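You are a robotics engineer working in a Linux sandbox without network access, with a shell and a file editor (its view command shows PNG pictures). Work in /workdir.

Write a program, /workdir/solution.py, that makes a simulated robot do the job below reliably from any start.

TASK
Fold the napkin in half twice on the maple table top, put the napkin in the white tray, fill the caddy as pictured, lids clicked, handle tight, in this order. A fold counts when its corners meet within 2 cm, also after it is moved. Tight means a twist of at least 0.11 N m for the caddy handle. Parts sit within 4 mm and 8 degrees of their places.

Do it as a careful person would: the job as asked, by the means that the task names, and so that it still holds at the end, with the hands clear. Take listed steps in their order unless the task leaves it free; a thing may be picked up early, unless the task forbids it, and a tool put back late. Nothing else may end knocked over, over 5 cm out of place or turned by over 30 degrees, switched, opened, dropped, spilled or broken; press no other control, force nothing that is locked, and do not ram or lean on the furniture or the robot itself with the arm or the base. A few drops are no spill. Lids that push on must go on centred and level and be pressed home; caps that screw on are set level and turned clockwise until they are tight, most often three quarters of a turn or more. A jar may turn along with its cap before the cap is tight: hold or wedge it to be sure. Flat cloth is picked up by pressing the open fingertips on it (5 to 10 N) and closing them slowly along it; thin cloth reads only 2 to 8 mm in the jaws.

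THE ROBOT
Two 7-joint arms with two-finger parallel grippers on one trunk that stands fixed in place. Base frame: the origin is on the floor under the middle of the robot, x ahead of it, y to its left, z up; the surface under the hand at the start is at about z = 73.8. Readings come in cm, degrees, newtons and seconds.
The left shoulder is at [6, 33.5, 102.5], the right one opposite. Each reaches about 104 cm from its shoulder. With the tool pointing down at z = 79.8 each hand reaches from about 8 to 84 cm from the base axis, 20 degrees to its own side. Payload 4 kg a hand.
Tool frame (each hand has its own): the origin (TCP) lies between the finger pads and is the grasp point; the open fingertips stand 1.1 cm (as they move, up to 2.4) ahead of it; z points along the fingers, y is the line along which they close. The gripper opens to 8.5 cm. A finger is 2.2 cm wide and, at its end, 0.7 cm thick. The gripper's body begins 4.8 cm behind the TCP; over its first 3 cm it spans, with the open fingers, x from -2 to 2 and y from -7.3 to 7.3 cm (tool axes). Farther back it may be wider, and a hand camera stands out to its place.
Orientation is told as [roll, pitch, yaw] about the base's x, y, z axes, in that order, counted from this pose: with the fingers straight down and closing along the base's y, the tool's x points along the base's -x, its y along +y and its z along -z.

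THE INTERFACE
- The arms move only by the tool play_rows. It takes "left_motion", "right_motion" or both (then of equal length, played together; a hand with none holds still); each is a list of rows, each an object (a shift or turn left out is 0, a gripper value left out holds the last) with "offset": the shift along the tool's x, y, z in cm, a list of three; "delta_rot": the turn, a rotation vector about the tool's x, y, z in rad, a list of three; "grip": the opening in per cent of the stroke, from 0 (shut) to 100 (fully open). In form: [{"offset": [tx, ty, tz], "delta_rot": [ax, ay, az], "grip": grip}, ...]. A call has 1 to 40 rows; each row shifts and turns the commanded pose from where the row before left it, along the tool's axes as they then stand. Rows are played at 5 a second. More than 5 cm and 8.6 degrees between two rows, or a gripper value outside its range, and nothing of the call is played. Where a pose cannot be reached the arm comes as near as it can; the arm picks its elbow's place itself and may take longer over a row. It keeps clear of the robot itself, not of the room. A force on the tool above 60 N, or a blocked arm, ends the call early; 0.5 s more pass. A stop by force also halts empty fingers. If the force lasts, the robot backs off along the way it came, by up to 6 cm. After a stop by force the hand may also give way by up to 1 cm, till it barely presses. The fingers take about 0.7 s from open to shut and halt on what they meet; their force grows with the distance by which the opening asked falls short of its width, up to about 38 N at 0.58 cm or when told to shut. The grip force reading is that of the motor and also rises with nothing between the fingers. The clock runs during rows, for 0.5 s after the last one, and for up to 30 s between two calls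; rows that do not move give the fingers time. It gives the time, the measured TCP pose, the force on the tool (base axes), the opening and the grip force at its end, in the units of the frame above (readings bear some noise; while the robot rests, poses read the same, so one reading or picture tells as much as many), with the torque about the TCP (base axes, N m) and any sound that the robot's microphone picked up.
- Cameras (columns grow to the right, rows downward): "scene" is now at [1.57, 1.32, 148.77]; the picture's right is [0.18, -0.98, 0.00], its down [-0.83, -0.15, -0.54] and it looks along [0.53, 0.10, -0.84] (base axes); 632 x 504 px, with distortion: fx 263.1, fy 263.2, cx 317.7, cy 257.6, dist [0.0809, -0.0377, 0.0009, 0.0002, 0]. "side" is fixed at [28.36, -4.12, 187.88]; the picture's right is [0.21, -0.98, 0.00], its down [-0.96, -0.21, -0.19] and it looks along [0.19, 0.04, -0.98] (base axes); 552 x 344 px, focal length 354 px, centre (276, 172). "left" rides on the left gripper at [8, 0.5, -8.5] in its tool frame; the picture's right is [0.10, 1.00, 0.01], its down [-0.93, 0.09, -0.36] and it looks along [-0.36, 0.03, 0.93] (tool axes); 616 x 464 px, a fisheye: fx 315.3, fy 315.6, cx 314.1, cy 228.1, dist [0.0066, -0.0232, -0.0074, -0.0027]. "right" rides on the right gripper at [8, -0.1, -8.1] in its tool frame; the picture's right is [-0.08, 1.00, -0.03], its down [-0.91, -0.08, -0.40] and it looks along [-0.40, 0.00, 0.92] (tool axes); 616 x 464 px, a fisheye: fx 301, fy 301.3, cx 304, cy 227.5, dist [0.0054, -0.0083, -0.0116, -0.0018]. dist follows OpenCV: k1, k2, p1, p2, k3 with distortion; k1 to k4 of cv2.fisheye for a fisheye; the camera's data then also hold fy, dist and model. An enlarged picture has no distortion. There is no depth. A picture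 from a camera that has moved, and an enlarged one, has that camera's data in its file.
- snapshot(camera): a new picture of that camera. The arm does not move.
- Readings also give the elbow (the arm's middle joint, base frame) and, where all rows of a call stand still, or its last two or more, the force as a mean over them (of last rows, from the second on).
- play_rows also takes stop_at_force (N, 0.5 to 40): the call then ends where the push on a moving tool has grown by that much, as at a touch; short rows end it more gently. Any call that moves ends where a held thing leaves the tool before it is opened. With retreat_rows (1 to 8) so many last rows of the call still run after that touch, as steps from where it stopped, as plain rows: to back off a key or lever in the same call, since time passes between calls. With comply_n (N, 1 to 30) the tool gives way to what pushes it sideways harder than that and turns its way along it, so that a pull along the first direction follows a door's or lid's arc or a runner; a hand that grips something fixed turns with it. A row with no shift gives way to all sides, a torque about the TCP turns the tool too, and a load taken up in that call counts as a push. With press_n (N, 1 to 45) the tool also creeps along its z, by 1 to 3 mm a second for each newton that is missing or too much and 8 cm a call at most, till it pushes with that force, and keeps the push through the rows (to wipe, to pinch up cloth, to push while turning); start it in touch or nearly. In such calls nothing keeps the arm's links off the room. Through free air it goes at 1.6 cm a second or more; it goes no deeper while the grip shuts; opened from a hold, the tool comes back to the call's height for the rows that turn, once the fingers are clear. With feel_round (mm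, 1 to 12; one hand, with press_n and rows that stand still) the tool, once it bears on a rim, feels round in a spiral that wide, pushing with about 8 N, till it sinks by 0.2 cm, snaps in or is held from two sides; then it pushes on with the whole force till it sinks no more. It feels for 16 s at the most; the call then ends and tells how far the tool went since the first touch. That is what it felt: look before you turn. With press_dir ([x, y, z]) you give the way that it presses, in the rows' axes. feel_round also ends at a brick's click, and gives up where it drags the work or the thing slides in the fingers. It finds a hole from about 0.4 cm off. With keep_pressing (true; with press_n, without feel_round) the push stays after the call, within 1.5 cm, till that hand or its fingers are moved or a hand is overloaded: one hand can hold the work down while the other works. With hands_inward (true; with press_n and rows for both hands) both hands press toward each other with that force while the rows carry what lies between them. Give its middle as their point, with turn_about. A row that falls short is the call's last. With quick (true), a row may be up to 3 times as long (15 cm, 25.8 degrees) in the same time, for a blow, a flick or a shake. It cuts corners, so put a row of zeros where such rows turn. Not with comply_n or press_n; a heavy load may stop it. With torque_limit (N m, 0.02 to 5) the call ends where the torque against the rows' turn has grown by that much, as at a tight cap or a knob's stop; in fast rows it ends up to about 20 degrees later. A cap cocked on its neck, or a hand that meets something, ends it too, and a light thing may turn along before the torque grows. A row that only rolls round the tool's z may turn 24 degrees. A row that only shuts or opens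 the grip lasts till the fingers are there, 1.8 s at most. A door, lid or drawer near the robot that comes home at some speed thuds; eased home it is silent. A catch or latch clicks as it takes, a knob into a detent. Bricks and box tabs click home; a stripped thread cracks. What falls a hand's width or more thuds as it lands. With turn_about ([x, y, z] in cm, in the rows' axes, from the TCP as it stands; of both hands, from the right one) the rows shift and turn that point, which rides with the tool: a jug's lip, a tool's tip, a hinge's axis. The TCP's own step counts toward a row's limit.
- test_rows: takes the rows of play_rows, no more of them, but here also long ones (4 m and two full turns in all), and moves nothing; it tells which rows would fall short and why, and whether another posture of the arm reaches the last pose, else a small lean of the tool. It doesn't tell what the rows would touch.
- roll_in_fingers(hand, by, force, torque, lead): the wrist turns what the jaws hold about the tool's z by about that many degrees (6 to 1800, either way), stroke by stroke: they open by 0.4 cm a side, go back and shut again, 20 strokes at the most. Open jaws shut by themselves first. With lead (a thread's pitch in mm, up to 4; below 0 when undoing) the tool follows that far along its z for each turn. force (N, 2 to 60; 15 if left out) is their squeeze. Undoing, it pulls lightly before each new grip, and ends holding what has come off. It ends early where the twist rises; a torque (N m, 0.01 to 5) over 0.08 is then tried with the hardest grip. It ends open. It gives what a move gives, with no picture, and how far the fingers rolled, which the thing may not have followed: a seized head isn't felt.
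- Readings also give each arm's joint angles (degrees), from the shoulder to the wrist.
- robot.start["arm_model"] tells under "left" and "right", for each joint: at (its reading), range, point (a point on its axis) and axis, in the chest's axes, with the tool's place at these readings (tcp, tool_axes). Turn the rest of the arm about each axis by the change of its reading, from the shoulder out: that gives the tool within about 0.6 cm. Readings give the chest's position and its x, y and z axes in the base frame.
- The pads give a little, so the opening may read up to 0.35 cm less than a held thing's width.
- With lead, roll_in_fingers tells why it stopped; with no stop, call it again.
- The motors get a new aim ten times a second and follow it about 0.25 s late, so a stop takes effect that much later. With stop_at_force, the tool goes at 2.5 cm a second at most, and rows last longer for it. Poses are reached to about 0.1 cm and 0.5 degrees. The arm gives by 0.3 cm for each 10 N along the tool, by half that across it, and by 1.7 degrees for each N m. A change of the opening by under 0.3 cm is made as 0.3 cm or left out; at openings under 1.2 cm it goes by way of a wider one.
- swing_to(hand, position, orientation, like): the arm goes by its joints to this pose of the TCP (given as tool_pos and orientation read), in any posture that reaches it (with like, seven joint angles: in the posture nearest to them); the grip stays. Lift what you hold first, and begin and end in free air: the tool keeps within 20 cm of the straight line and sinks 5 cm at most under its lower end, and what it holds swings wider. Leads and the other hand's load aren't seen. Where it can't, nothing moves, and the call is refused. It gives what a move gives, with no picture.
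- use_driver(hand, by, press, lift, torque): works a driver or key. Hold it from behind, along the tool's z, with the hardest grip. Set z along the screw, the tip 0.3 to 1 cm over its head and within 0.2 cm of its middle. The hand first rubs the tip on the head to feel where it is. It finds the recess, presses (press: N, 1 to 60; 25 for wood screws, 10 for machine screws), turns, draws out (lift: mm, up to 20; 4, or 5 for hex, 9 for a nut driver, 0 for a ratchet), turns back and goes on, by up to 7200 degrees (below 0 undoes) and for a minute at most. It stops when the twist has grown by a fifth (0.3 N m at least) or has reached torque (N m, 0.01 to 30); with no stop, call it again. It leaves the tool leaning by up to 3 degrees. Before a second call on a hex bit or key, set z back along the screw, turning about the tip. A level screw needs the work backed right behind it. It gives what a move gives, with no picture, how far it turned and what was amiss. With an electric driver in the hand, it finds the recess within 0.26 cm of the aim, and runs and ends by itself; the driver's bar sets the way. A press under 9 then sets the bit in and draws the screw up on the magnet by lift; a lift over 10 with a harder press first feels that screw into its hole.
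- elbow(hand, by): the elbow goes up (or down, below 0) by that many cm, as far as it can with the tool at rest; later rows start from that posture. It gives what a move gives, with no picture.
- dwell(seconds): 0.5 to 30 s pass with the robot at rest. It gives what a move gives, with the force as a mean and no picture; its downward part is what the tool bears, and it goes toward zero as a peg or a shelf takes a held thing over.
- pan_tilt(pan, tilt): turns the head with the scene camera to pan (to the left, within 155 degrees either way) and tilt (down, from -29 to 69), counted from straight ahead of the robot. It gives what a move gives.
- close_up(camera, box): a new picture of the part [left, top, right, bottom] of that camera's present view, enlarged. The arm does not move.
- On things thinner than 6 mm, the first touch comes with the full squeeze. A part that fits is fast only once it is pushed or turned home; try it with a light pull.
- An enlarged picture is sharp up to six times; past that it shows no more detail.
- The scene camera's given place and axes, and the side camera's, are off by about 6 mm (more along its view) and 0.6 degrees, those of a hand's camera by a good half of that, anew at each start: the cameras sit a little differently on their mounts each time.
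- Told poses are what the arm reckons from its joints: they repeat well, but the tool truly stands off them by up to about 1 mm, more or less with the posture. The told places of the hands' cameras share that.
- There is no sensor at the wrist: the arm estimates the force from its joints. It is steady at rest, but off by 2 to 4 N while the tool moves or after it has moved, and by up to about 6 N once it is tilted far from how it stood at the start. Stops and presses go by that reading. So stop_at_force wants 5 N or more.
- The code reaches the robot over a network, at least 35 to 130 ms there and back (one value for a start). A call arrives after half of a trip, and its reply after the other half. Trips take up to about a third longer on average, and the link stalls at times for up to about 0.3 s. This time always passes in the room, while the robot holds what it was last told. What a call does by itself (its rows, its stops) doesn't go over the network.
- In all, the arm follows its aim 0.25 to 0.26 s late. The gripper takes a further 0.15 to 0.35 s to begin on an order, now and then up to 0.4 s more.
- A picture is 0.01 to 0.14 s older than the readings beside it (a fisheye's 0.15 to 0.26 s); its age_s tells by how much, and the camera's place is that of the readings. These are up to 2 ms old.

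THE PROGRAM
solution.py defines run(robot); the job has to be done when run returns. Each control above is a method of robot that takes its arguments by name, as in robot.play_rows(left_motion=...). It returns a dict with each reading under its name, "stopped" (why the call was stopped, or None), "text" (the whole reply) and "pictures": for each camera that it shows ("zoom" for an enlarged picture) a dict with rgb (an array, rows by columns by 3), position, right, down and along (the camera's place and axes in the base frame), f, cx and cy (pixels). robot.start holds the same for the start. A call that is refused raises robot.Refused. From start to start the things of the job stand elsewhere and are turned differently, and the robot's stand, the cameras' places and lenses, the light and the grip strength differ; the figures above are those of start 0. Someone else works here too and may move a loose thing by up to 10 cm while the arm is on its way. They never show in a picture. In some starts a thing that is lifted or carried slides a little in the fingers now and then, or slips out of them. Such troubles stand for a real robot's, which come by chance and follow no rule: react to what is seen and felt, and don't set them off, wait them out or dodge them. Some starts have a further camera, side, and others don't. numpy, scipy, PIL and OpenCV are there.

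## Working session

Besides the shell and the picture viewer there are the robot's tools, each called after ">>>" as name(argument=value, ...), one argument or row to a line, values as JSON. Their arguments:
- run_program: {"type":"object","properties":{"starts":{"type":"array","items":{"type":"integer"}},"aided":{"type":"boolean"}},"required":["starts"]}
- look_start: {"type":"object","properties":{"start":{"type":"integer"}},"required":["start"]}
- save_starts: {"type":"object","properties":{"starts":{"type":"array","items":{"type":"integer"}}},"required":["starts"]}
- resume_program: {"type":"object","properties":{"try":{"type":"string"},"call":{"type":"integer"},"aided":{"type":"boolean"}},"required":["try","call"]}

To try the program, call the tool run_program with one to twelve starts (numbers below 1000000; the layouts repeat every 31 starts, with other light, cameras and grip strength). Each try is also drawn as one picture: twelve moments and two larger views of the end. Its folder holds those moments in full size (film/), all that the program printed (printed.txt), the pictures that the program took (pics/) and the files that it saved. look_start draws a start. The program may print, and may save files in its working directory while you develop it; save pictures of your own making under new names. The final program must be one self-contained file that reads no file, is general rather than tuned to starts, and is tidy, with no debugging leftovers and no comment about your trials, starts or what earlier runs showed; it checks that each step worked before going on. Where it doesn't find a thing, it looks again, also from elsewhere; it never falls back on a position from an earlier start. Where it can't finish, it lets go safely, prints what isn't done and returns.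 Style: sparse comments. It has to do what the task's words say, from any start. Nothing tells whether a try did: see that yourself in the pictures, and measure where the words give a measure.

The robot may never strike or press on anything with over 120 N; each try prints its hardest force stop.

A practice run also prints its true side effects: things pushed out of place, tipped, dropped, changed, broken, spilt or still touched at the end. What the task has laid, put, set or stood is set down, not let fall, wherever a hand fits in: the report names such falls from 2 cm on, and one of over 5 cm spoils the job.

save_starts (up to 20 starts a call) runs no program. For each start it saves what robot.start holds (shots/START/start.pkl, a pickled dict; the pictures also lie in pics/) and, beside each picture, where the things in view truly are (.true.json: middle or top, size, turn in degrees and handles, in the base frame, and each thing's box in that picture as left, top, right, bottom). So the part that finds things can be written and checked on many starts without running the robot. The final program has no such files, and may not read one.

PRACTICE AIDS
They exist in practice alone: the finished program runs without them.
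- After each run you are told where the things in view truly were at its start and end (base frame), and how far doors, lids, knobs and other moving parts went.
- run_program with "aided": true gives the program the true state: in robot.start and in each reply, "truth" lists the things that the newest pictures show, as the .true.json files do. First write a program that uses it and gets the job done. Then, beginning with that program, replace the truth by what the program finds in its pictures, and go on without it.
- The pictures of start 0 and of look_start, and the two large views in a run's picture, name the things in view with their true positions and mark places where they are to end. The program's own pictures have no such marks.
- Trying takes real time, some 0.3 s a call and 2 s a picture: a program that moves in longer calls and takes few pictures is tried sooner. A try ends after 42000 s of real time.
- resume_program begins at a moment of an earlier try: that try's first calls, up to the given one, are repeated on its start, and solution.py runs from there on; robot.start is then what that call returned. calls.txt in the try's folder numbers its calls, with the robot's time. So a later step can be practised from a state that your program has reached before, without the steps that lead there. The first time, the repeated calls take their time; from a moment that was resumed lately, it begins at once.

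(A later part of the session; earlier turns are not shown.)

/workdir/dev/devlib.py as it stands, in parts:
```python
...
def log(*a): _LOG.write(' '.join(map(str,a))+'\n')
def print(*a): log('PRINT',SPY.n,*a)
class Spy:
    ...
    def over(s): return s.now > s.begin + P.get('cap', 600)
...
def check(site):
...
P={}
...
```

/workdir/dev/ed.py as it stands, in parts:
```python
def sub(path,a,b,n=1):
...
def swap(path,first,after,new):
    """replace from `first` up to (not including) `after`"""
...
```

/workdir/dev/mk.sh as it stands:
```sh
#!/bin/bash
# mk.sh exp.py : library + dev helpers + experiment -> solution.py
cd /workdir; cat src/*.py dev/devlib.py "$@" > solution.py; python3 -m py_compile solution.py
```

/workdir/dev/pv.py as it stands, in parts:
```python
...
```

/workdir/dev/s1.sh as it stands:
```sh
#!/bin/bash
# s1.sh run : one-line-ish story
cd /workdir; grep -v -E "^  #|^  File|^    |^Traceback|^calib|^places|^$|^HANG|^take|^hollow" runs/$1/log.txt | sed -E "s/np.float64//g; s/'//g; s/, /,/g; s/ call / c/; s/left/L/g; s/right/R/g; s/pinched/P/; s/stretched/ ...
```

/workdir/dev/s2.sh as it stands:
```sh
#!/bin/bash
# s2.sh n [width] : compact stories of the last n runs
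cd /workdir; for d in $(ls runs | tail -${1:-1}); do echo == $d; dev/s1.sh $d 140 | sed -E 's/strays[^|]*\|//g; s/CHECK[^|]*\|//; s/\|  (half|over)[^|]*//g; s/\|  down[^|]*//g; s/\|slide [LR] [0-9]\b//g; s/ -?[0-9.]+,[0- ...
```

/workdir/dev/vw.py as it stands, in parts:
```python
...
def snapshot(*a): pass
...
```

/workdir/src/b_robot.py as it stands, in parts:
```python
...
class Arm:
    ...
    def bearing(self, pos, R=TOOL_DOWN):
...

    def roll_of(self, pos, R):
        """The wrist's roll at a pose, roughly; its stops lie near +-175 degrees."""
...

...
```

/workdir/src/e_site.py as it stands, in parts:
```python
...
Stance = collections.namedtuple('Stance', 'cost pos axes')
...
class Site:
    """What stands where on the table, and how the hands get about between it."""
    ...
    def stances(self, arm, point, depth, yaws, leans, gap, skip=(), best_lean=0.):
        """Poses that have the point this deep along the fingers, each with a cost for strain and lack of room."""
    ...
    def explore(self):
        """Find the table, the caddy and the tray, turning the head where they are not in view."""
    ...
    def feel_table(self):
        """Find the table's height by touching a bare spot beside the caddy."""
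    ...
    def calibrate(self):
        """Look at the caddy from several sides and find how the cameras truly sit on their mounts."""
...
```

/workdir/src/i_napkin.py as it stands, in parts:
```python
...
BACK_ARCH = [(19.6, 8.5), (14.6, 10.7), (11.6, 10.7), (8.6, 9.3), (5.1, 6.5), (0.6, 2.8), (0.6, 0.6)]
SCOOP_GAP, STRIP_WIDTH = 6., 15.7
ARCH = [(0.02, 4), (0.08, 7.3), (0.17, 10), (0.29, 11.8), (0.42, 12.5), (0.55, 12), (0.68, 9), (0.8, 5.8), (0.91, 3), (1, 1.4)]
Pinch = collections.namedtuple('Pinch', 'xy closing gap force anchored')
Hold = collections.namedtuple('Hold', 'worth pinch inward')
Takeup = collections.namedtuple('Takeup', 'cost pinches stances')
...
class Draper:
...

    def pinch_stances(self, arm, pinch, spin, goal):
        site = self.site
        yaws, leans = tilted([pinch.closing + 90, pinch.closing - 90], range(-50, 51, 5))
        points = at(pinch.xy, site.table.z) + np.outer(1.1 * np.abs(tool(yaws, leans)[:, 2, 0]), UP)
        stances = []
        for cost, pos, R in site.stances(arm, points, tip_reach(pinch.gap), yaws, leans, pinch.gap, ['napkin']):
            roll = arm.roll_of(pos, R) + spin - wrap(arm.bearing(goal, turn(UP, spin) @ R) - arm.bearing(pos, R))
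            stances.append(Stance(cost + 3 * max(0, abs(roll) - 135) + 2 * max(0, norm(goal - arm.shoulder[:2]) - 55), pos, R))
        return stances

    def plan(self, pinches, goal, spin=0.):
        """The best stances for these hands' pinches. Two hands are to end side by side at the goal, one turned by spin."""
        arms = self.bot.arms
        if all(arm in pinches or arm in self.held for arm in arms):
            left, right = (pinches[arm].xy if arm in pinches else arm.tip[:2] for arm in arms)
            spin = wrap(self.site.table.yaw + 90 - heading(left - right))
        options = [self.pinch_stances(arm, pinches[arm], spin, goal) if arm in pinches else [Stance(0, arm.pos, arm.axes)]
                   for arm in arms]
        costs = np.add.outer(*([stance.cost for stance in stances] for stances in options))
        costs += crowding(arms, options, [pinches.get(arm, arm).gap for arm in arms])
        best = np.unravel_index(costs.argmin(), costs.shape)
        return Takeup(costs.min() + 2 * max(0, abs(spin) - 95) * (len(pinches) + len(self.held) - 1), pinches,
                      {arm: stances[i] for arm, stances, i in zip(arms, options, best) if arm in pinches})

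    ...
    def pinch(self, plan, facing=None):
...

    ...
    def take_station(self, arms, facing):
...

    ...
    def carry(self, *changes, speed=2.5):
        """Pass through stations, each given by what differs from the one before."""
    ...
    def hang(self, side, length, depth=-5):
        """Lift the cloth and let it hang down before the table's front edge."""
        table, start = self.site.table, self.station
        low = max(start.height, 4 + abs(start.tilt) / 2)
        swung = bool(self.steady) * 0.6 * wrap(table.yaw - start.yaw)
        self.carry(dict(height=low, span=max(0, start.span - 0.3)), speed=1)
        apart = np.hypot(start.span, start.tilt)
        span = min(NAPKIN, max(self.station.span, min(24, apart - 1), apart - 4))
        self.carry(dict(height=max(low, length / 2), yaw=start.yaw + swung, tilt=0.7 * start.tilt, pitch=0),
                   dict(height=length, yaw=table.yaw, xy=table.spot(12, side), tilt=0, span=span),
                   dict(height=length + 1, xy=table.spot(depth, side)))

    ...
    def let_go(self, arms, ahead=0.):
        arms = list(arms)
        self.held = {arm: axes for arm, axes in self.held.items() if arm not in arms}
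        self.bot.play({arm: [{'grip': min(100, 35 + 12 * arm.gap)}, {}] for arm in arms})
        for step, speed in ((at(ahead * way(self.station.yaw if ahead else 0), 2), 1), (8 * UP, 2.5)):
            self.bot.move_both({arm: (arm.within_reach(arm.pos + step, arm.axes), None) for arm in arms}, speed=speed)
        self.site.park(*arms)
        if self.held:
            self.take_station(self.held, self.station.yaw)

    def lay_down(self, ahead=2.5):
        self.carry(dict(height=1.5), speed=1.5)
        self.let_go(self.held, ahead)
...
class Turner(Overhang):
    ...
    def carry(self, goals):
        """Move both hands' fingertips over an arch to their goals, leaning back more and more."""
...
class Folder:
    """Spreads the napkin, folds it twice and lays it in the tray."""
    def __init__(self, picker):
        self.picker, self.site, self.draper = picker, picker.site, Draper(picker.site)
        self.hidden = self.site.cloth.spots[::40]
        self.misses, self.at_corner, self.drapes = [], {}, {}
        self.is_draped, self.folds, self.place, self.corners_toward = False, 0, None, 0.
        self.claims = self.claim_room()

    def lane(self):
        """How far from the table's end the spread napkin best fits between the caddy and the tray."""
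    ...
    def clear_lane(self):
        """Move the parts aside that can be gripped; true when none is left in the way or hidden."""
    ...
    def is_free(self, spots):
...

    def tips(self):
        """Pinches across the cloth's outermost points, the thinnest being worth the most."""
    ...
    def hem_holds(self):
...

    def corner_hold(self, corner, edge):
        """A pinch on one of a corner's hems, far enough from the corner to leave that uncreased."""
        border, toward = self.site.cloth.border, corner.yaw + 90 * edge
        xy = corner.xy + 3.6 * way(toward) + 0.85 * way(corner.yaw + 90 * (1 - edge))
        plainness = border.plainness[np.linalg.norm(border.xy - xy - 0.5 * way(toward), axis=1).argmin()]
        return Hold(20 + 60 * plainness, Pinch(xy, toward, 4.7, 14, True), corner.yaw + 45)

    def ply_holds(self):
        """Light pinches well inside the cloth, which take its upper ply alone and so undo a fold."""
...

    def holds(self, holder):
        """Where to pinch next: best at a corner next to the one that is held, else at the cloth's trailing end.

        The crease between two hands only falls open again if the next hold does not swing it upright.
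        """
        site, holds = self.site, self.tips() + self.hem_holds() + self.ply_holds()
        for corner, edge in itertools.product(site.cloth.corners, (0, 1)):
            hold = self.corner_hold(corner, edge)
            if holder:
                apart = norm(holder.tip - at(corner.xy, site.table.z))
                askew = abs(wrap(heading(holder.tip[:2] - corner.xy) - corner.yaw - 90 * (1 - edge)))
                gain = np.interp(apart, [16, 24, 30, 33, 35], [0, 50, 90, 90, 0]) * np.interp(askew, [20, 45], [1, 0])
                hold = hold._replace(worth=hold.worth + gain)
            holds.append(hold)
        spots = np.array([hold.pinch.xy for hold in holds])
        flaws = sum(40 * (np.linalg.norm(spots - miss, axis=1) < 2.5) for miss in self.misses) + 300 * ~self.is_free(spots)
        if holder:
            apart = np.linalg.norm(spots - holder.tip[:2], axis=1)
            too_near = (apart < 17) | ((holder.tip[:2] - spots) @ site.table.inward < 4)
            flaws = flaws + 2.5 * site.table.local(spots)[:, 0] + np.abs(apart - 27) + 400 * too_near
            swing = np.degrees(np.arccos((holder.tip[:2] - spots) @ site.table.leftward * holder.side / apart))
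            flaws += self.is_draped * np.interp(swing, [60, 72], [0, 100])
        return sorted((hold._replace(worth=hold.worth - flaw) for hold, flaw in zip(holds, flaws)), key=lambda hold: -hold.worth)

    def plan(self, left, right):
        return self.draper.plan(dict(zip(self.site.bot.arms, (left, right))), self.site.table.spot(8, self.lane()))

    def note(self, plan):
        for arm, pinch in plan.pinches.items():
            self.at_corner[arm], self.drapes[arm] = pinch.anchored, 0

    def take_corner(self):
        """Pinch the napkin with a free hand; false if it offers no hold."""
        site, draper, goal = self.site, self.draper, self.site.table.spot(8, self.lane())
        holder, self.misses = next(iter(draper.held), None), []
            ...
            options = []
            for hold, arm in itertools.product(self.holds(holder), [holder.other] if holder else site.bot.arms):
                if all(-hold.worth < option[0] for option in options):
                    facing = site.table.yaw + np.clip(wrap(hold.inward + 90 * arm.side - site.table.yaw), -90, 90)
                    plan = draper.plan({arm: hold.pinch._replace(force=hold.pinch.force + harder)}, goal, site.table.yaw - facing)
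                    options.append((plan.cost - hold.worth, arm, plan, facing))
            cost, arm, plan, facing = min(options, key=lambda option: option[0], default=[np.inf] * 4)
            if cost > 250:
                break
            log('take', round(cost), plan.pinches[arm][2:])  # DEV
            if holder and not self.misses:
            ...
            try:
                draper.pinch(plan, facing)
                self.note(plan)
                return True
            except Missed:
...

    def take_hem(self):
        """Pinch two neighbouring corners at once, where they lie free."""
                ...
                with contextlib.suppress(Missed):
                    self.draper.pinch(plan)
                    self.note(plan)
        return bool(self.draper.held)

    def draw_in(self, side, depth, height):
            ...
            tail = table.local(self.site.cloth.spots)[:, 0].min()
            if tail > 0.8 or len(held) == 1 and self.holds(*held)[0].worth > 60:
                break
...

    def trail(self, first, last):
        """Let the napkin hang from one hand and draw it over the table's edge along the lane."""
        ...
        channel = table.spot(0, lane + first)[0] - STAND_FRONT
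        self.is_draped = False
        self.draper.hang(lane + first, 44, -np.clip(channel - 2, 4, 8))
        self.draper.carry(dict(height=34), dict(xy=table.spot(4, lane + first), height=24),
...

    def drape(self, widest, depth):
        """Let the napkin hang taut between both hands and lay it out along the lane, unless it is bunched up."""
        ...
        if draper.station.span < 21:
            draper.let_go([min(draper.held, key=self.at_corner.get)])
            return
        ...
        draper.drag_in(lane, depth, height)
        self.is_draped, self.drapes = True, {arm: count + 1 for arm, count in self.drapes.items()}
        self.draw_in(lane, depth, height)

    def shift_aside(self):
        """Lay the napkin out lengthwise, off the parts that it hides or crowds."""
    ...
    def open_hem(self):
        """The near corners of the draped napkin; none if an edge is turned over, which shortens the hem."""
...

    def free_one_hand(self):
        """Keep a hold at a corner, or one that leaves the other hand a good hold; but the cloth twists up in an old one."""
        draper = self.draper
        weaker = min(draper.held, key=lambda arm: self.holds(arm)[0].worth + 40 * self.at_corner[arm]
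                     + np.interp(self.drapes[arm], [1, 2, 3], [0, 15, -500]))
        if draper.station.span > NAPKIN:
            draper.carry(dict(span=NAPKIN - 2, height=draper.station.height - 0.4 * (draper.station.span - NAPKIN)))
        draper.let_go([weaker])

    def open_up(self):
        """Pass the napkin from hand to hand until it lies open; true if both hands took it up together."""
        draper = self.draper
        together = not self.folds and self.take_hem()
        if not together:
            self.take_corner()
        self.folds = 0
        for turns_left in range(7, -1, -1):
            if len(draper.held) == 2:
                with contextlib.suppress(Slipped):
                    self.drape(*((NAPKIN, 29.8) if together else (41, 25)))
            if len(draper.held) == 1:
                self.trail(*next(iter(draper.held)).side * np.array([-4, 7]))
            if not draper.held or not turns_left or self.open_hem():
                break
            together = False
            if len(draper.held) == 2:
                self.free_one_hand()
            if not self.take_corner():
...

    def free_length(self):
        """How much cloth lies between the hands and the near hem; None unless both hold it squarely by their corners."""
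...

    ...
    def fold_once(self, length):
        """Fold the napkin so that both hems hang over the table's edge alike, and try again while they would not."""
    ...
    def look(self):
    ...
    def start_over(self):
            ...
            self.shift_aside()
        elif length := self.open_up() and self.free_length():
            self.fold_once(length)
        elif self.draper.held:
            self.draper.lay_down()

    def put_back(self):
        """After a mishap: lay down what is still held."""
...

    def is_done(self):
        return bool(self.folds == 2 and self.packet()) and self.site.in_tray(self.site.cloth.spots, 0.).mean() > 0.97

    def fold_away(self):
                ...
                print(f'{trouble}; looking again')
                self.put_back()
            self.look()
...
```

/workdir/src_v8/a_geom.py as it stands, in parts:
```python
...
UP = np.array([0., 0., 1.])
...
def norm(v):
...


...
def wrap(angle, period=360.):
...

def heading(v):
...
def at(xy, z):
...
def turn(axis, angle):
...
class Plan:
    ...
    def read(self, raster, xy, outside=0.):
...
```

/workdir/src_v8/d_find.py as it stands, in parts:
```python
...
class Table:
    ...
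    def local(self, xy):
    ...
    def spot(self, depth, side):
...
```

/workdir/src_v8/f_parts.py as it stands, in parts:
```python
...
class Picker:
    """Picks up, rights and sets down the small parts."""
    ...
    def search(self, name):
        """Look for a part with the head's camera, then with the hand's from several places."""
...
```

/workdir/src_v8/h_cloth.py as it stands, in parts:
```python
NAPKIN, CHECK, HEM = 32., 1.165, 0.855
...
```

View /workdir/pics/m.png

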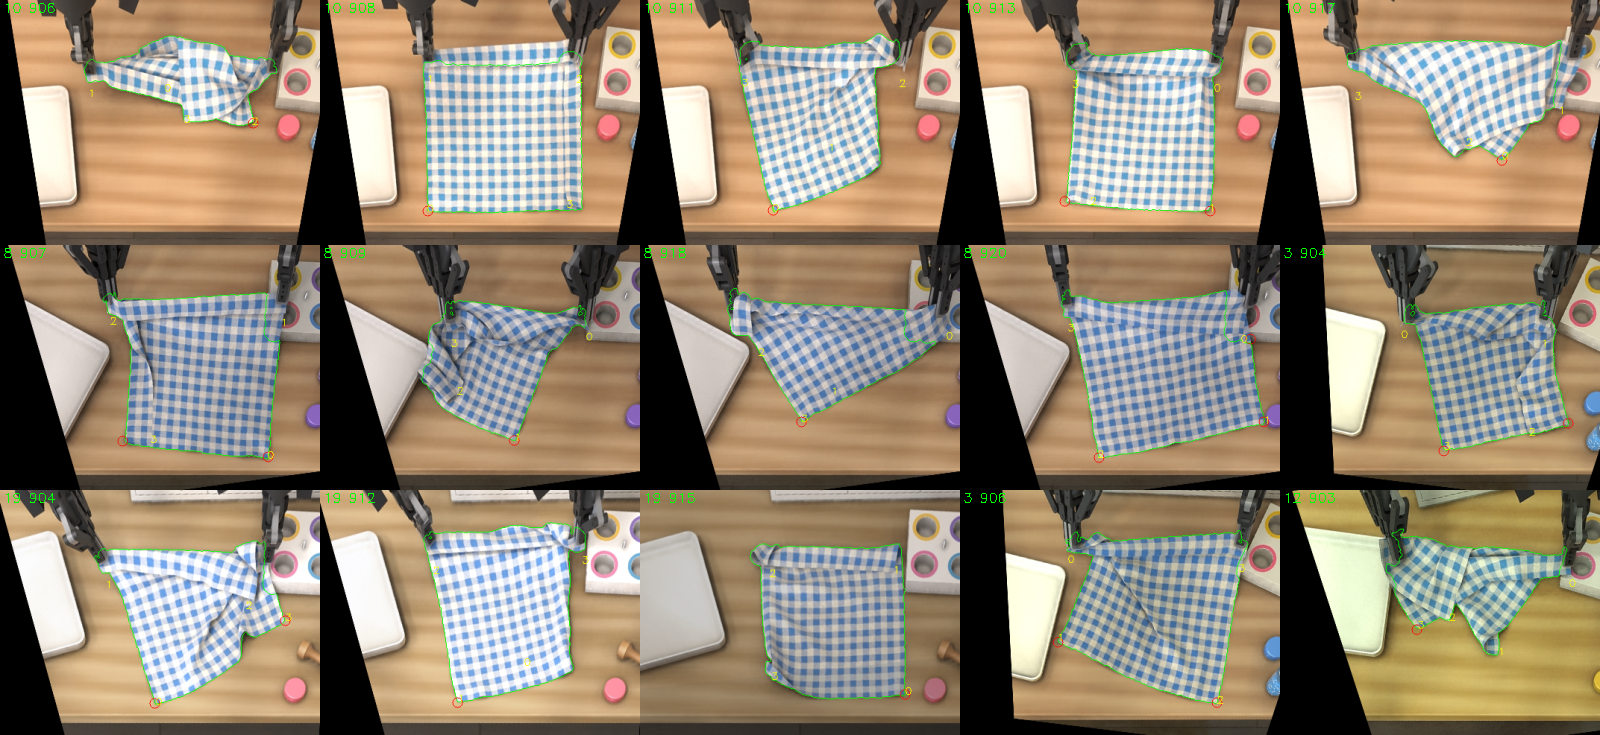

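```bash
cd /workdir && cat > dev/kinds.py <<'E'
import glob,re,sys
for d in sorted(sum((glob.glob(f'/workdir/runs/{p}*') for p in sys.argv[1:]),[])):
    kind={}; k='?'; out=[]; span=None
    for l in open(d+'/log.txt'):
        if l.startswith('take '): k={'5.4':'T','5.6':'H','4.7':'C','4.5':'P','5.2':'B'}.get(re.search(r'\(([\d.]+)',l).group(1),'?')
        elif l.startswith('pinched'):
            a=re.findall(r"'(left|right)'",l)
            for x in a: kind[x]=k if len(a)==1 else 'c'
            if float(re.findall(r'([\d.]+)\)',l)[-1])<0.08: out.append('miss'+k)
        elif l.startswith('stretched'): span=float(l.split()[3])
        elif l.startswith('slipped'): out.append('slip'+kind.get(re.findall(r"'(left|right)'",l)[0],'?'))
        elif l.startswith('NAP ') and span: out.append('%s%s%.0f/%s'%(kind.get('left'),kind.get('right'),span,l.split()[4][1:])); span=None
        elif l.startswith('fold at'): out.append('F')
    if out: print(d.split('/')[-1].replace('_start',':'),' '.join(out))
E
python3 dev/kinds.py 08 09 10 | cut -c1-220
```

```text
080:14 CC31/.42 CC27/.77 cc23/.51
080:17 TC15/.24 missC slipC TC31/.1
083:10 TC31/.33 TH28/.27 TH17/.16 TH31/.33 TC26/.69 cc30/.78 Cc33/.38 CC31/.55 CC25/.62 CH31/.56 CH31/.4
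083:17 CC31/.39 CH25/.69 slipc cc31/.85 cc24/.5 CC31/.31 CC30/.46 CC26/.73 CC27/.72 CC26/.71
083:22 missH slipH missH missH missH HT31/.47 CT28/.57 CC26/.71 HC31/.51 HH27/.31
083:29 CC31/.44 CC28/.81 cc26/.52 CH31/.45 CC28/.56 CC27/.67 CC27/.76 CC27/.75 cc29/.78
084:17 slipc
085:29 miss?
086:10 slipc
087:10 cc30/.69
088:10 cc29/.56
089:29 cc31/.37
090:29 cc25/.72
091:29 cc22/.71
092:29 cc31/.67
093:29 cc31/.51
094:29 cc31/.51
095:29 cc31/.5
097:29 cc31/.65
098:29 cc31/.41
099:29 missC HC32/.57 CC26/.56 CC27/.7 CC27/.75
100:29 cc32/.83 cc31/.88 cc31/.86 cc31/.87
101:29 cc32/.85
102:10 CC32/.38 CC27/.34 TC32/.29 CC27/.33 CC32/.17 CC27/.15 TT32/.23 CT22/.31 CH21/.62 CC32/.39 CC26/.25 CT32/.16
102:17 CC32/.39 CC31/.56 CC32/.4 CC26/.44 CC26/.52 HC32/.34 HC30/.45 CC32/.25 CC24/.73
102:19 HC29/.32 CC27/.54 CC32/.35 CC30/.32 HC32/.27 HC30/.2 missC HC32/.17
102:22 missC TC30/.3 TT23/.18 CT22/.46 CC27/.56
102:23 HC32/.42 CC31/.83 cc32/.87
102:8 CC32/.43 CC31/.75 cc31/.84 PC28/.63 CC32/.45 CC32/.55
103:10 CH37/.32 CH32/.24 CC26/.72 CC41/.23 CC28/.55 CC26/.66 CC41/.23 CH37/.3 CC31/.83
103:12 HT29/.44 HC30/.29 CC33/.78 cc31/.85 F
103:17 CC41/.25 CC30/.76 cc31/.83 F
103:19 CH29/.49 slipC CC41/.38 slipC CC41/.34 CC27/.61 CC27/.7 CC41/.22
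103:3 CC41/.23 CC24/.5 CC30/.68 cc32/.83 F
103:8 slipC CH41/.23 CC31/.67 CC41/.2 CC24/.39 slipC HC41/.15 HH35/.33 CH32/.71
```

```bash
cd /workdir
python3 - <<'E'
exec(open('dev/ed.py').read())
sub('i',"'worth pinch inward')","'worth pinch inward side', defaults=[0])")
sub('i',"SCOOP_GAP, STRIP_WIDTH = 6., 15.7","SCOOP_GAP, STRIP_WIDTH, TRAIL_TURN = 6., 15.7, 85.")
sub('i',"""    def pinch_stances(self, arm, pinch, spin, goal):""","""    def pinch_stances(self, arm, pinch, spins, goal):""")
sub('i',"""            roll = arm.roll_of(pos, R) + spin - wrap(arm.bearing(goal, turn(UP, spin) @ R) - arm.bearing(pos, R))
            stances.append(Stance(cost + 3 * max(0, abs(roll) - 135) + 2""","""            roll = np.abs(arm.roll_of(pos, R) + spins - wrap(arm.bearing(goal) - arm.bearing(pos, R))).max()
            stances.append(Stance(cost + 3 * max(0, roll - 135) + 2""")
sub('i',"""        arms = self.bot.arms
        if all(arm in pinches or arm in self.held for arm in arms):
""","""        arms, turns = self.bot.arms, np.array([0, TRAIL_TURN])
        if all(arm in pinches or arm in self.held for arm in arms):
""")
sub('i',"            spin = wrap(self.site.table.yaw + 90 - heading(left - right))\n        options = [self.pinch_stances(arm, pinches[arm], spin, goal) if arm in pinches else [Stance(0, arm.pos, arm.axes)]\n                   for arm in arms]",
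"            spin, turns = wrap(self.site.table.yaw + 90 - heading(left - right)), np.zeros(1)\n        options = [self.pinch_stances(arm, pinches[arm], spin - arm.side * turns, goal) if arm in pinches\n                   else [Stance(0, arm.pos, arm.axes)] for arm in arms]")
sub('i',"""return Hold(20 + 60 * plainness, Pinch(xy, toward, 4.7, 14, True), corner.yaw + 45)""","""return Hold(20 + 60 * plainness, Pinch(xy, toward, 4.7, 14, True), corner.yaw + 45, 2 * edge - 1)""")
swap('i',"    def holds(self, holder):","    def plan(self, left, right):",'''    def holds(self, arm):
        """Where a hand pinches next: best at a corner next to the one that is held, else at the cloth's trailing end.

        The cloth only hangs flat if each hand has the hem that is to be its side hem.
        """
        site, holds = self.site, self.tips() + self.hem_holds() + self.ply_holds()
        holder = arm.other if arm.other in self.draper.held else None
        for corner, edge in itertools.product(site.cloth.corners, (0, 1)):
            hold = self.corner_hold(corner, edge)
            gain = 20 if hold.side == arm.side else -40
            if holder and hold.side == arm.side:
                gain += np.interp(norm(holder.tip - at(corner.xy, site.table.z)), [16, 24, 30], [0, 40, 70])
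            holds.append(hold._replace(worth=hold.worth + gain))
        spots = np.array([hold.pinch.xy for hold in holds])
        flaws = sum(60 * (np.linalg.norm(spots - miss, axis=1) < 2.5) for miss in self.misses) + 400 * ~self.is_free(spots)
        if holder:
            apart = np.linalg.norm(spots - holder.tip[:2], axis=1)
            too_near = (apart < 15) | ((holder.tip[:2] - spots) @ site.table.inward < 0)
            flaws = flaws + 2.5 * site.table.local(spots)[:, 0] + np.abs(apart - 27) + 500 * too_near
        return sorted((hold._replace(worth=hold.worth - flaw) for hold, flaw in zip(holds, flaws)), key=lambda hold: -hold.worth)

''')
swap('i',"    def note(self, plan):","    def take_corner(self):","")
sub('i',"""            for hold, arm in itertools.product(self.holds(holder), [holder.other] if holder else site.bot.arms):
                if all(-hold.worth < option[0] for option in options):
                    facing = site.table.yaw + np.clip(wrap(hold.inward + 90 * arm.side - site.table.yaw), -90, 90)
                    plan = draper.plan({arm: hold.pinch._replace(force=hold.pinch.force + harder)}, goal, site.table.yaw - facing)
                    options.append((plan.cost - hold.worth, arm, plan, facing))
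            cost, arm, plan, facing = min(""","""            for arm, hold in [(arm, hold) for arm in site.bot.arms if arm is not holder for hold in self.holds(arm)]:
                if all(-hold.worth < option[0] for option in options):
                    spin = wrap(site.table.yaw + 180 - hold.inward) + 90 * arm.side
                    plan = draper.plan({arm: hold.pinch._replace(force=hold.pinch.force + harder)}, goal, spin)
                    options.append((plan.cost - hold.worth, arm, plan, hold))
            cost, arm, plan, hold = min(""")
sub('i',"log('take', round(cost), plan.pinches[arm][2:])","log('take', round(cost), plan.pinches[arm][2:], 'proper' * (hold.side == arm.side))")
sub('i',"""                draper.pinch(plan, facing)
                self.note(plan)
""","""                draper.pinch(plan, hold.inward + 90 * arm.side)
                self.merits[arm] = 50 * (hold.side == arm.side)
""")
sub('i',"""                    self.draper.pinch(plan)
                    self.note(plan)
""","""                    self.draper.pinch(plan)
""")
sub('i',"self.misses, self.at_corner, self.drapes = [], {}, {}\n        self.is_draped, self.folds, self.place, self.corners_toward = False, 0, None, 0.","self.misses, self.merits, self.hems_taken = [], dict.fromkeys(self.site.bot.arms, 0), 0\n        self.folds, self.place, self.corners_toward = 0, None, 0.")
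sub('i',"len(held) == 1 and self.holds(*held)[0].worth > 60","len(held) == 1 and self.holds(next(iter(held)).other)[0].worth > 80")
sub('i',"""        self.is_draped = False
        self.draper.hang(lane + first, 44, -np.clip(channel - 2, 4, 8))""","""        self.draper.hang(lane + first, 44, -np.clip(channel - 2, 4, 8))""")
sub('i',"draper.let_go([min(draper.held, key=self.at_corner.get)])","draper.let_go([min(draper.held, key=self.merits.get)])")
sub('i',"        self.is_draped, self.drapes = True, {arm: count + 1 for arm, count in self.drapes.items()}\n","")
sub('i','''"""Lift the cloth and let it hang down before the table's front edge."""
        table, start = self.site.table, self.station
''','''"""Lift the cloth and let it hang down before the table's front edge.

        A single hand turns the face that it has pinched toward the robot, so that this face comes to lie uppermost again.
        """
        table, start = self.site.table, self.station
        yaw = table.yaw - TRAIL_TURN * sum(arm.side for arm in self.held)
''')
sub('i',"dict(height=length, yaw=table.yaw, xy=table.spot(12, side), tilt=0, span=span)","dict(height=length, yaw=yaw, xy=table.spot(12, side), tilt=0, span=span)")
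sub('i',"""        if self.held:
            self.take_station(self.held, self.station.yaw)

    def lay_down""","""        if self.held:
            self.take_station(self.held, self.station.yaw)
        self.steady = []

    def lay_down""")
swap('i',"    def free_one_hand(self):","    def free_length(self):",'''    def free_one_hand(self):
        """Keep the better hold, or the one that leaves the other hand a good one."""
        draper = self.draper
        weaker = min(draper.held, key=lambda arm: self.holds(arm.other)[0].worth + self.merits[arm])
        if draper.station.span > NAPKIN:
            draper.carry(dict(span=NAPKIN + 2, height=draper.station.height - 0.4 * (draper.station.span - NAPKIN)))
        draper.let_go([weaker])

    def hand_over(self):
        """Pass the napkin from hand to hand while it lies doubled; once it lies singly, that would only twist it."""
        draper = self.draper
        for _ in range(4):
            if len(draper.held) == 2:
                self.free_one_hand()
            if not self.take_corner():
                break
            self.folds = 0
            if len(draper.held) == 2:
                with contextlib.suppress(Slipped):
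                    self.drape(41, 25)
            if len(draper.held) == 1:
                self.trail(*next(iter(draper.held)).side * np.array([-4, 7]))
            if not draper.held or self.site.cloth.area > 0.56 * NAPKIN ** 2 and draper.station.span < 34:
                break
            self.merits = {arm: merit - 8 for arm, merit in self.merits.items()}

''')
sub('i',"""        elif length := self.open_up() and self.free_length():
            self.fold_once(length)
        elif self.draper.held:
            self.draper.lay_down()
""","""        elif not self.folds and self.hems_taken < 3 and self.take_hem():
            self.hems_taken += 1
            self.drape(NAPKIN, 29.8)
            if not self.open_hem():
                self.hems_taken += 1
            elif length := self.free_length():
                self.fold_once(length)
        else:
            self.hems_taken = 0
            self.hand_over()
        self.put_down()
""")
swap('i',"    def put_back(self):","    def is_done(self):",'''    def put_down(self):
        """Lay down what is still held; where it hangs, draw it onto the table first."""
        draper = self.draper
        with contextlib.suppress(Slipped):
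            if draper.held and (draper.station.height > 20 or self.site.table.local(draper.station.xy)[0] < 15):
                if len(draper.held) == 2:
                    draper.let_go([min(draper.held, key=lambda arm: arm.tip[2])])
                self.trail(0, 0)
            if draper.held:
                draper.lay_down()

''')
sub('i',"self.put_back()","self.put_down()")
sub('/workdir/dev/kinds.py',".group(1),'?')",".group(1),'?'); k='W' if k=='C' and 'proper' not in l else k")
E
cat > dev/t6.py <<'E'
@guarded
def run(bot):
    P['cap']=330
    site=Site(bot)
    site.explore(); site.feel_table(); site.calibrate(); check(site); snapshot(site)
    p=Picker(site); F=Folder(p); log('lane',F.lane())
    while not F.clear_lane() and not SPY.over(): F.shift_aside(); F.look()
    F.look()
    try: F.hand_over()
    except Trouble as t: log('TROUBLE',t)
E
dev/mk.sh dev/t6.py
```

```text
(no output)
```

>>> run_program(
  starts=[10,8,3,13,16,20],
  aided=true,
)

```text
start 10: the program ran to its end; ended at 201 s after 97 calls; force stops 0; side effects: ws napkin is still touched; picture: runs/106_start10/film.png
truly, at the start (base frame, cm): napkin middle [68.8, -8.8, 75.2], its own corners [[61.9, 1.9, 75.1], [64.6, -6.7, 73.2], [78.7, -19.7, 73.2], [65.1, -6.8, 75.2]], 23% lying open; maple table top top [83.1, 25.6, 73.2], turned -96.0 degrees; tray top [60.8, 21.1, 73.6], turned -92.0 degrees; sprinkle caddy middle [69.2, -35.9, 75.0], turned -104.0 degrees; pink sprinkle shaker middle [61.4, -45.9, 76.2], turned -124.0 degrees; blue sprinkle shaker middle [56.6, -35.7, 76.2], turned 127.0 degrees; yellow sprinkle shaker middle [75.1, -51.6, 76.2], turned 141.0 degrees; purple sprinkle shaker middle [54.7, -18.9, 76.2], turned 3.0 degrees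; pink shaker lid middle [59.6, -29.8, 73.9], turned -126.0 degrees; blue shaker lid middle [47.3, -36.3, 73.9], turned 156.0 degrees; yellow shaker lid middle [44.3, -48.3, 73.9], turned -97.0 degrees; purple shaker lid middle [56.1, -50.3, 73.9], turned 48.0 degrees; caddy handle middle [66.8, -53.4, 74.6], turned -138.0 degrees; white tray middle [60.8, 21.1, 74.2], turned -92.0 degrees
truly, at the end (base frame, cm): napkin middle [62.1, -10.3, 74.3], its own corners [[74.4, 5.2, 76.7], [49.9, 4.9, 74.8], [45.2, -25.3, 73.2], [69.5, -26.4, 76.7]], 79% lying open; maple table top top [83.1, 25.6, 73.2], turned -96.0 degrees; tray top [60.8, 21.1, 73.6], turned -92.0 degrees; sprinkle caddy middle [69.2, -35.9, 75.0], turned -104.0 degrees; pink sprinkle shaker middle [61.4, -45.9, 76.2], turned -124.0 degrees; blue sprinkle shaker middle [56.6, -35.7, 76.2], turned 127.0 degrees; yellow sprinkle shaker middle [75.1, -51.6, 76.2], turned 141.0 degrees; purple sprinkle shaker middle [50.6, -44.0, 76.2], turned -23.0 degrees; pink shaker lid middle [56.9, -41.7, 73.9], turned -172.0 degrees; blue shaker lid middle [47.3, -36.3, 73.9], turned 156.0 degrees; yellow shaker lid middle [44.3, -48.3, 73.9], turned -97.0 degrees; purple shaker lid middle [56.1, -50.3, 73.9], turned 48.0 degrees; caddy handle middle [66.8, -53.4, 74.6], turned -138.0 degrees; white tray middle [60.8, 21.1, 74.2], turned -92.0 degrees; caddy leaflet middle [97.7, -31.7, 86.4], turned -94.0 degrees; blue pack middle [77.6, 38.0, 74.2], turned -135.0 degrees

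start 8: the program ran to its end; ended at 226 s after 112 calls; force stops 0; side effects: ws napkin is still touched; picture: runs/106_start8/film.png
truly, at the start (base frame, cm): napkin middle [54.6, 7.7, 77.0], its own corners [[47.2, 18.5, 76.5], [49.5, 10.0, 75.0], [65.7, 3.3, 75.3], [50.2, 8.1, 75.3]], 23% lying open; maple table top top [63.7, 44.2, 75.0], turned -88.0 degrees; tray top [46.8, 33.1, 75.4], turned -117.0 degrees; sprinkle caddy middle [61.5, -16.3, 76.8], turned -91.0 degrees; pink sprinkle shaker middle [61.3, -26.6, 78.0], turned -22.0 degrees; blue sprinkle shaker middle [47.3, -5.0, 78.0], turned -82.0 degrees; yellow sprinkle shaker middle [71.0, -30.0, 78.0], turned 100.0 degrees; purple sprinkle shaker middle [48.6, -21.4, 78.0], turned -10.0 degrees; pink shaker lid middle [36.7, -8.8, 75.7], turned -121.0 degrees; blue shaker lid middle [49.1, -34.4, 75.7], turned -72.0 degrees; yellow shaker lid middle [41.0, -36.4, 75.7], turned -53.0 degrees; purple shaker lid middle [40.7, -19.4, 75.7], turned -165.0 degrees; caddy handle middle [41.0, -26.6, 76.4], turned 49.0 degrees; white tray middle [46.8, 33.1, 76.0], turned -117.0 degrees
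truly, at the end (base frame, cm): napkin middle [48.9, 4.2, 76.4], its own corners [[33.0, -11.1, 75.0], [57.7, -12.3, 78.5], [57.7, 19.2, 77.8], [35.5, 20.6, 75.0]], 74% lying open; maple table top top [63.7, 44.2, 75.0], turned -88.0 degrees; tray top [46.8, 33.1, 75.4], turned -117.0 degrees; sprinkle caddy middle [61.5, -16.3, 76.8], turned -91.0 degrees; pink sprinkle shaker middle [61.3, -26.6, 78.0], turned -22.0 degrees; blue sprinkle shaker middle [56.5, -32.7, 78.0], turned -110.0 degrees; yellow sprinkle shaker middle [71.0, -30.0, 78.0], turned 100.0 degrees; purple sprinkle shaker middle [48.6, -21.4, 78.0], turned -10.0 degrees; pink shaker lid middle [64.5, -32.5, 75.7], turned -179.0 degrees; blue shaker lid middle [49.1, -34.4, 75.7], turned -72.0 degrees; yellow shaker lid middle [41.0, -36.4, 75.7], turned -53.0 degrees; purple shaker lid middle [51.3, -27.8, 75.7], turned 177.0 degrees; caddy handle middle [41.0, -26.6, 76.4], turned 49.0 degrees; white tray middle [46.8, 33.1, 76.0], turned -117.0 degrees; caddy leaflet middle [86.8, -9.9, 88.2], turned -93.0 degrees; blue pack middle [59.0, 53.2, 76.0], turned -140.0 degrees
truly, parts that move: pink pretzel box left front ear turns from 90 (shut) to 0 (open) degrees: -0 at the start, -0 to -0 on the way, -0 at the end

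start 3: the program ran to its end; ended at 298 s after 157 calls; force stops 0; side effects: ws napkin is still touched; picture: runs/106_start3/film.png
truly, at the start (base frame, cm): napkin middle [58.1, 0.8, 75.1], its own corners [[53.9, 13.7, 74.1], [52.5, 1.8, 73.2], [67.8, -8.3, 73.2], [54.8, 3.0, 77.9]], 24% lying open; maple table top top [60.5, 39.5, 73.1], turned -84.0 degrees; tray top [45.6, 26.8, 73.5], turned -98.0 degrees; sprinkle caddy middle [62.2, -24.9, 74.9], turned -109.0 degrees; pink sprinkle shaker middle [52.4, -41.8, 76.1], turned 84.0 degrees; blue sprinkle shaker middle [38.2, -26.3, 76.1], turned -55.0 degrees; yellow sprinkle shaker middle [57.4, -40.4, 76.1], turned 12.0 degrees; purple sprinkle shaker middle [42.0, -17.4, 76.1], turned 0.0 degrees; pink shaker lid middle [48.3, -31.7, 73.8], turned 136.0 degrees; blue shaker lid middle [45.0, -25.3, 73.8], turned 21.0 degrees; yellow shaker lid middle [43.3, -40.2, 73.8], turned -39.0 degrees; purple shaker lid middle [48.6, -19.1, 73.8], turned -50.0 degrees; caddy handle middle [69.2, -36.0, 74.5], turned 47.0 degrees; white tray middle [45.6, 26.8, 74.1], turned -98.0 degrees; caddy leaflet middle [81.6, -6.2, 86.4], turned -86.0 degrees; blue pack middle [51.2, 44.2, 74.2], turned -21.0 degrees
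truly, at the end (base frame, cm): napkin middle [50.5, -3.4, 74.4], its own corners [[30.7, 7.3, 73.2], [41.4, -22.1, 73.3], [61.7, -15.7, 76.5], [58.4, 15.8, 79.0]], 79% lying open; maple table top top [60.5, 39.5, 73.1], turned -84.0 degrees; tray top [45.6, 26.8, 73.5], turned -98.0 degrees; sprinkle caddy middle [62.2, -24.9, 74.9], turned -109.0 degrees; pink sprinkle shaker middle [52.4, -41.8, 76.1], turned 84.0 degrees; blue sprinkle shaker middle [61.4, -36.6, 76.1], turned -59.0 degrees; yellow sprinkle shaker middle [57.4, -40.4, 76.1], turned 12.0 degrees; purple sprinkle shaker middle [55.1, -34.3, 76.1], turned 24.0 degrees; pink shaker lid middle [48.3, -31.7, 73.8], turned 136.0 degrees; blue shaker lid middle [73.6, -38.3, 73.8], turned -12.0 degrees; yellow shaker lid middle [43.3, -40.2, 73.8], turned -39.0 degrees; purple shaker lid middle [48.4, -38.1, 73.8], turned -84.0 degrees; caddy handle middle [69.2, -36.0, 74.5], turned 47.0 degrees; caddy leaflet middle [81.6, -6.2, 86.4], turned -86.0 degrees; white tray middle [45.6, 26.8, 74.1], turned -98.0 degrees; blue pack middle [51.2, 44.2, 74.2], turned -21.0 degrees

start 13: the program ran to its end; ended at 86 s after 41 calls; force stops 0; side effects: ws napkin is still touched; picture: runs/106_start13/film.png
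truly, at the start (base frame, cm): napkin middle [63.8, -14.0, 75.9], its own corners [[58.7, -1.3, 75.5], [57.7, -9.7, 73.6], [72.3, -22.2, 73.6], [61.8, -13.2, 80.7]], 20% lying open; maple table top top [74.1, 27.7, 73.5], turned -96.0 degrees; tray top [62.7, 20.3, 73.9], turned -118.0 degrees; sprinkle caddy middle [60.3, -31.7, 75.3], turned -85.0 degrees; pink sprinkle shaker middle [41.5, -27.6, 76.5], turned -138.0 degrees; blue sprinkle shaker middle [62.2, -46.5, 76.5], turned 162.0 degrees; yellow sprinkle shaker middle [43.6, -46.0, 76.5], turned 92.0 degrees; purple sprinkle shaker middle [45.1, -32.2, 76.5], turned -55.0 degrees; pink shaker lid middle [34.1, -49.8, 74.2], turned 121.0 degrees; blue shaker lid middle [38.1, -37.0, 74.2], turned -93.0 degrees; yellow shaker lid middle [54.1, -50.8, 74.2], turned -32.0 degrees; purple shaker lid middle [56.9, -43.7, 74.2], turned -7.0 degrees; caddy handle middle [69.2, -40.5, 74.9], turned 52.0 degrees
truly, at the end (base frame, cm): napkin middle [60.0, -16.2, 79.3], its own corners [[48.1, -19.7, 74.2], [55.5, -12.2, 73.6], [57.5, -13.4, 73.8], [60.9, -18.4, 85.2]], 13% lying open; maple table top top [74.1, 27.7, 73.5], turned -96.0 degrees; tray top [62.7, 20.3, 73.9], turned -118.0 degrees; sprinkle caddy middle [60.3, -31.7, 75.3], turned -85.0 degrees; pink sprinkle shaker middle [41.5, -27.6, 76.5], turned -138.0 degrees; blue sprinkle shaker middle [62.2, -46.5, 76.5], turned 162.0 degrees; yellow sprinkle shaker middle [43.6, -46.0, 76.5], turned 92.0 degrees; purple sprinkle shaker middle [45.1, -32.2, 76.5], turned -55.0 degrees; pink shaker lid middle [34.1, -49.8, 74.2], turned 121.0 degrees; blue shaker lid middle [38.1, -37.0, 74.2], turned -93.0 degrees; yellow shaker lid middle [54.1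, -50.8, 74.2], turned -32.0 degrees; purple shaker lid middle [56.9, -43.7, 74.2], turned -7.0 degrees; caddy handle middle [69.2, -40.5, 74.9], turned 52.0 degrees; caddy leaflet middle [86.4, -26.4, 86.8], turned -97.0 degrees; pink pack middle [54.7, 50.9, 74.6], turned -94.0 degrees; white tray middle [62.7, 20.3, 74.5], turned -118.0 degrees
truly, parts that move: pink pretzel box left front ear turns from 90 (shut) to 0 (open) degrees: -0 at the start, -0 to -0 on the way, -0 at the end

start 16: the program ran to its end; ended at 184 s after 87 calls; force stops 0; side effects: ws napkin is still touched; picture: runs/106_start16/film.png
truly, at the start (base frame, cm): napkin middle [55.7, -2.0, 75.9], its own corners [[46.0, 6.4, 74.7], [49.7, -2.0, 73.7], [69.5, -4.3, 73.7], [52.5, -1.9, 75.1]], 23% lying open; maple table top top [69.9, 35.9, 73.6], turned -91.0 degrees; tray top [61.4, 28.6, 74.0], turned -77.0 degrees; sprinkle caddy middle [60.8, -32.4, 75.4], turned -86.0 degrees; pink sprinkle shaker middle [39.3, -43.0, 76.6], turned 11.0 degrees; blue sprinkle shaker middle [42.6, -30.2, 76.6], turned 117.0 degrees; yellow sprinkle shaker middle [75.8, -36.0, 76.6], turned -171.0 degrees; purple sprinkle shaker middle [49.5, -34.0, 76.6], turned 55.0 degrees; pink shaker lid middle [38.9, -22.0, 74.3], turned -95.0 degrees; blue shaker lid middle [71.2, -43.2, 74.3], turned -63.0 degrees; yellow shaker lid middle [36.7, -33.9, 74.3], turned 94.0 degrees; purple shaker lid middle [65.1, -43.4, 74.3], turned -153.0 degrees; caddy handle middle [45.4, -40.8, 75.0], turned -132.0 degrees; white tray middle [61.4, 28.6, 74.6], turned -77.0 degrees
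truly, at the end (base frame, cm): napkin middle [52.7, -2.5, 74.9], its own corners [[62.5, -19.7, 77.0], [36.8, -17.2, 73.7], [38.5, 14.8, 73.7], [62.0, 12.0, 77.2]], 82% lying open; maple table top top [69.9, 35.9, 73.6], turned -91.0 degrees; tray top [61.4, 28.6, 74.0], turned -77.0 degrees; sprinkle caddy middle [60.8, -32.4, 75.4], turned -86.0 degrees; pink sprinkle shaker middle [39.3, -43.0, 76.6], turned 11.0 degrees; blue sprinkle shaker middle [42.6, -30.2, 76.6], turned 117.0 degrees; yellow sprinkle shaker middle [75.8, -36.0, 76.6], turned -171.0 degrees; purple sprinkle shaker middle [49.5, -34.0, 76.6], turned 55.0 degrees; pink shaker lid middle [73.3, -28.7, 74.3], turned -126.0 degrees; blue shaker lid middle [71.2, -43.2, 74.3], turned -63.0 degrees; yellow shaker lid middle [36.7, -33.9, 74.3], turned 94.0 degrees; purple shaker lid middle [65.1, -43.4, 74.3], turned -153.0 degrees; caddy handle middle [45.4, -40.8, 75.0], turned -132.0 degrees; white tray middle [61.4, 28.6, 74.6], turned -77.0 degrees; caddy leaflet middle [89.6, -19.9, 86.9], turned -91.0 degrees; blue pack middle [60.9, 48.2, 74.7], turned -87.0 degrees
truly, parts that move: pink pretzel box left front ear turns from 90 (shut) to 0 (open) degrees: -0 at the start, -0 to -0 on the way, -0 at the end

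start 20: the program ran to its end; ended at 277 s after 141 calls; force stops 0; side effects: ws napkin is still touched; picture: runs/106_start20/film.png
truly, at the start (base frame, cm): napkin middle [69.8, 2.5, 77.1], its own corners [[66.6, 15.5, 76.1], [66.4, 4.3, 74.7], [80.7, -4.5, 74.7], [66.6, 4.8, 78.8]], 22% lying open; maple table top top [79.5, 38.0, 74.6], turned -92.0 degrees; tray top [61.0, 30.9, 75.0], turned -68.0 degrees; sprinkle caddy middle [70.2, -24.5, 76.4], turned -90.0 degrees; pink sprinkle shaker middle [59.3, -19.5, 77.6], turned 57.0 degrees; blue sprinkle shaker middle [53.7, -3.4, 77.6], turned 108.0 degrees; yellow sprinkle shaker middle [54.2, -24.1, 77.6], turned 171.0 degrees; purple sprinkle shaker middle [65.0, -41.9, 77.6], turned 168.0 degrees; pink shaker lid middle [46.1, -19.5, 75.3], turned 77.0 degrees; blue shaker lid middle [58.1, -31.1, 75.3], turned -139.0 degrees; yellow shaker lid middle [60.4, -13.1, 75.3], turned 178.0 degrees; purple shaker lid middle [49.8, -33.3, 75.3], turned 31.0 degrees; caddy handle middle [82.6, -43.1, 76.0], turned 33.0 degrees; white tray middle [61.0, 30.9, 75.6], turned -68.0 degrees
truly, at the end (base frame, cm): napkin middle [64.8, 6.1, 80.1], its own corners [[66.9, -9.2, 74.7], [62.9, 10.5, 85.2], [49.2, 5.8, 83.3], [63.7, 16.2, 87.2]], 26% lying open; maple table top top [79.5, 38.0, 74.6], turned -92.0 degrees; tray top [61.0, 30.9, 75.0], turned -68.0 degrees; sprinkle caddy middle [70.2, -24.5, 76.4], turned -90.0 degrees; pink sprinkle shaker middle [71.3, -38.5, 77.6], turned 44.0 degrees; blue sprinkle shaker middle [55.3, -37.9, 77.6], turned 75.0 degrees; yellow sprinkle shaker middle [62.3, -36.2, 77.6], turned 119.0 degrees; purple sprinkle shaker middle [65.0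, -41.9, 77.6], turned 168.0 degrees; pink shaker lid middle [51.6, -27.9, 75.3], turned 105.0 degrees; blue shaker lid middle [58.1, -31.1, 75.3], turned -139.0 degrees; yellow shaker lid middle [48.2, -38.8, 75.3], turned -164.0 degrees; purple shaker lid middle [49.8, -33.3, 75.3], turned 31.0 degrees; caddy handle middle [82.6, -43.1, 76.0], turned 33.0 degrees; white tray middle [61.0, 30.9, 75.6], turned -68.0 degrees; caddy leaflet middle [91.6, -14.4, 87.9], turned -93.0 degrees; blue pack middle [66.5, 53.4, 75.7], turned -82.0 degrees
truly, parts that move: pink pretzel box left front ear turns from 90 (shut) to 0 (open) degrees: -0 at the start, -0 to -0 on the way, -0 at the end
```

```bash
cd /workdir && dev/s2.sh 6 900; python3 dev/kinds.py 106; python3 dev/pv.py 7 228 $(ls runs | grep ^106 | sed 's/$/:901,902,903,904,905,906,907/')
```

```text
== 106_start10
N0 0.23|place Turner L 58 45|place Tower L 46 20|lane 46.16784333021275|N1 0.23|P 3 R,32.3,40.7,0.72|N2 0.34|N3 0.29|P 16 L,5.3,45.4,0.56|str 40.9/0.8|N4 0.31|P 1 R,11.4,43.8,0.52|str 30.5/1.4|N5 0.79|N6 0.79|
== 106_start13
N0 0.2|place Turner L 62 18|place Tower L 42 9|lane 45.795331552310174|N1 0.2|P 0 R,25.9,37.1,0.84|N2 0.13|
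== 106_start16
N0 0.23|place Turner L 66 34|place Tower L 34 24|lane 44.11257337428866|N1 0.23|P 7 L,33.2,40.2,0.21|N2 0.37|N3 0.32|P 4 R,2.8,50.8,0.21|str 40.9/0.7|N4 0.23|P 0 L,15.1,47.1,0.51|str 30.4/2.3|N5 0.83|N6 0.82|
== 106_start20
N0 0.22|place Turner L 53 72|place Tower L 43 56|lane 43.47128913976189|N1 0.22|P 19 L,34.4,38.9,0.79|carried L,1.7,1|N2 0.36|N3 0.32|P 3 R,4.1,47.2,1.19|str 40.9/2.0|N4 0.25|P 4 L,15.3,46.4,0.63|str 30.5/1.9|N5 0.32|P 18 R,6.8,51.8,0.23|carried L,27.1,0,R,30.3,50|TROUBLE the arms cannot carry the napkin that way|
== 106_start3
N0 0.24|place Turner R 30 79|place Tower L 32 61|lane 43.52552705089002|PRINT 30 the fingers missed the purple shaker; trying again|N1 0.24|P 0 R,33.4,37.8,0.2|N2 0.33|N3 0.28|N4 0.22|P 1 L,7.9,42.3,0.2|str 41.1/1.4|N5 0.18|P 0 L,20.6,49.4,0.52|str 27.9/2.7|N6 0.26|P 0 L,18.0,53.6,0.16|str 28.5/2.8|N7 0.8|N8 0.79|
== 106_start8
N0 0.23|place Turner L 57 94|place Tower L 31 68|lane 43.22591727538891|N1 0.23|P 1 L,33.4,39.6,0.2|N2 0.32|N3 0.27|N4 0.21|P 10 R,8.6,53.0,0.17|str 40.9/2.7|N5 0.27|P 0 R,12.1,41.3,0.81|str 30.6/2.6|N6 0.74|N7 0.74|
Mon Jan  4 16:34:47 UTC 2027
106:10 CC41/.31 CC30/.79
106:16 CC41/.23 CC30/.83
106:20 CH41/.25 CH30/.32
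106:3 TC41/.18 HC28/.26 CC28/.8
106:8 CH41/.27 CC31/.74
```

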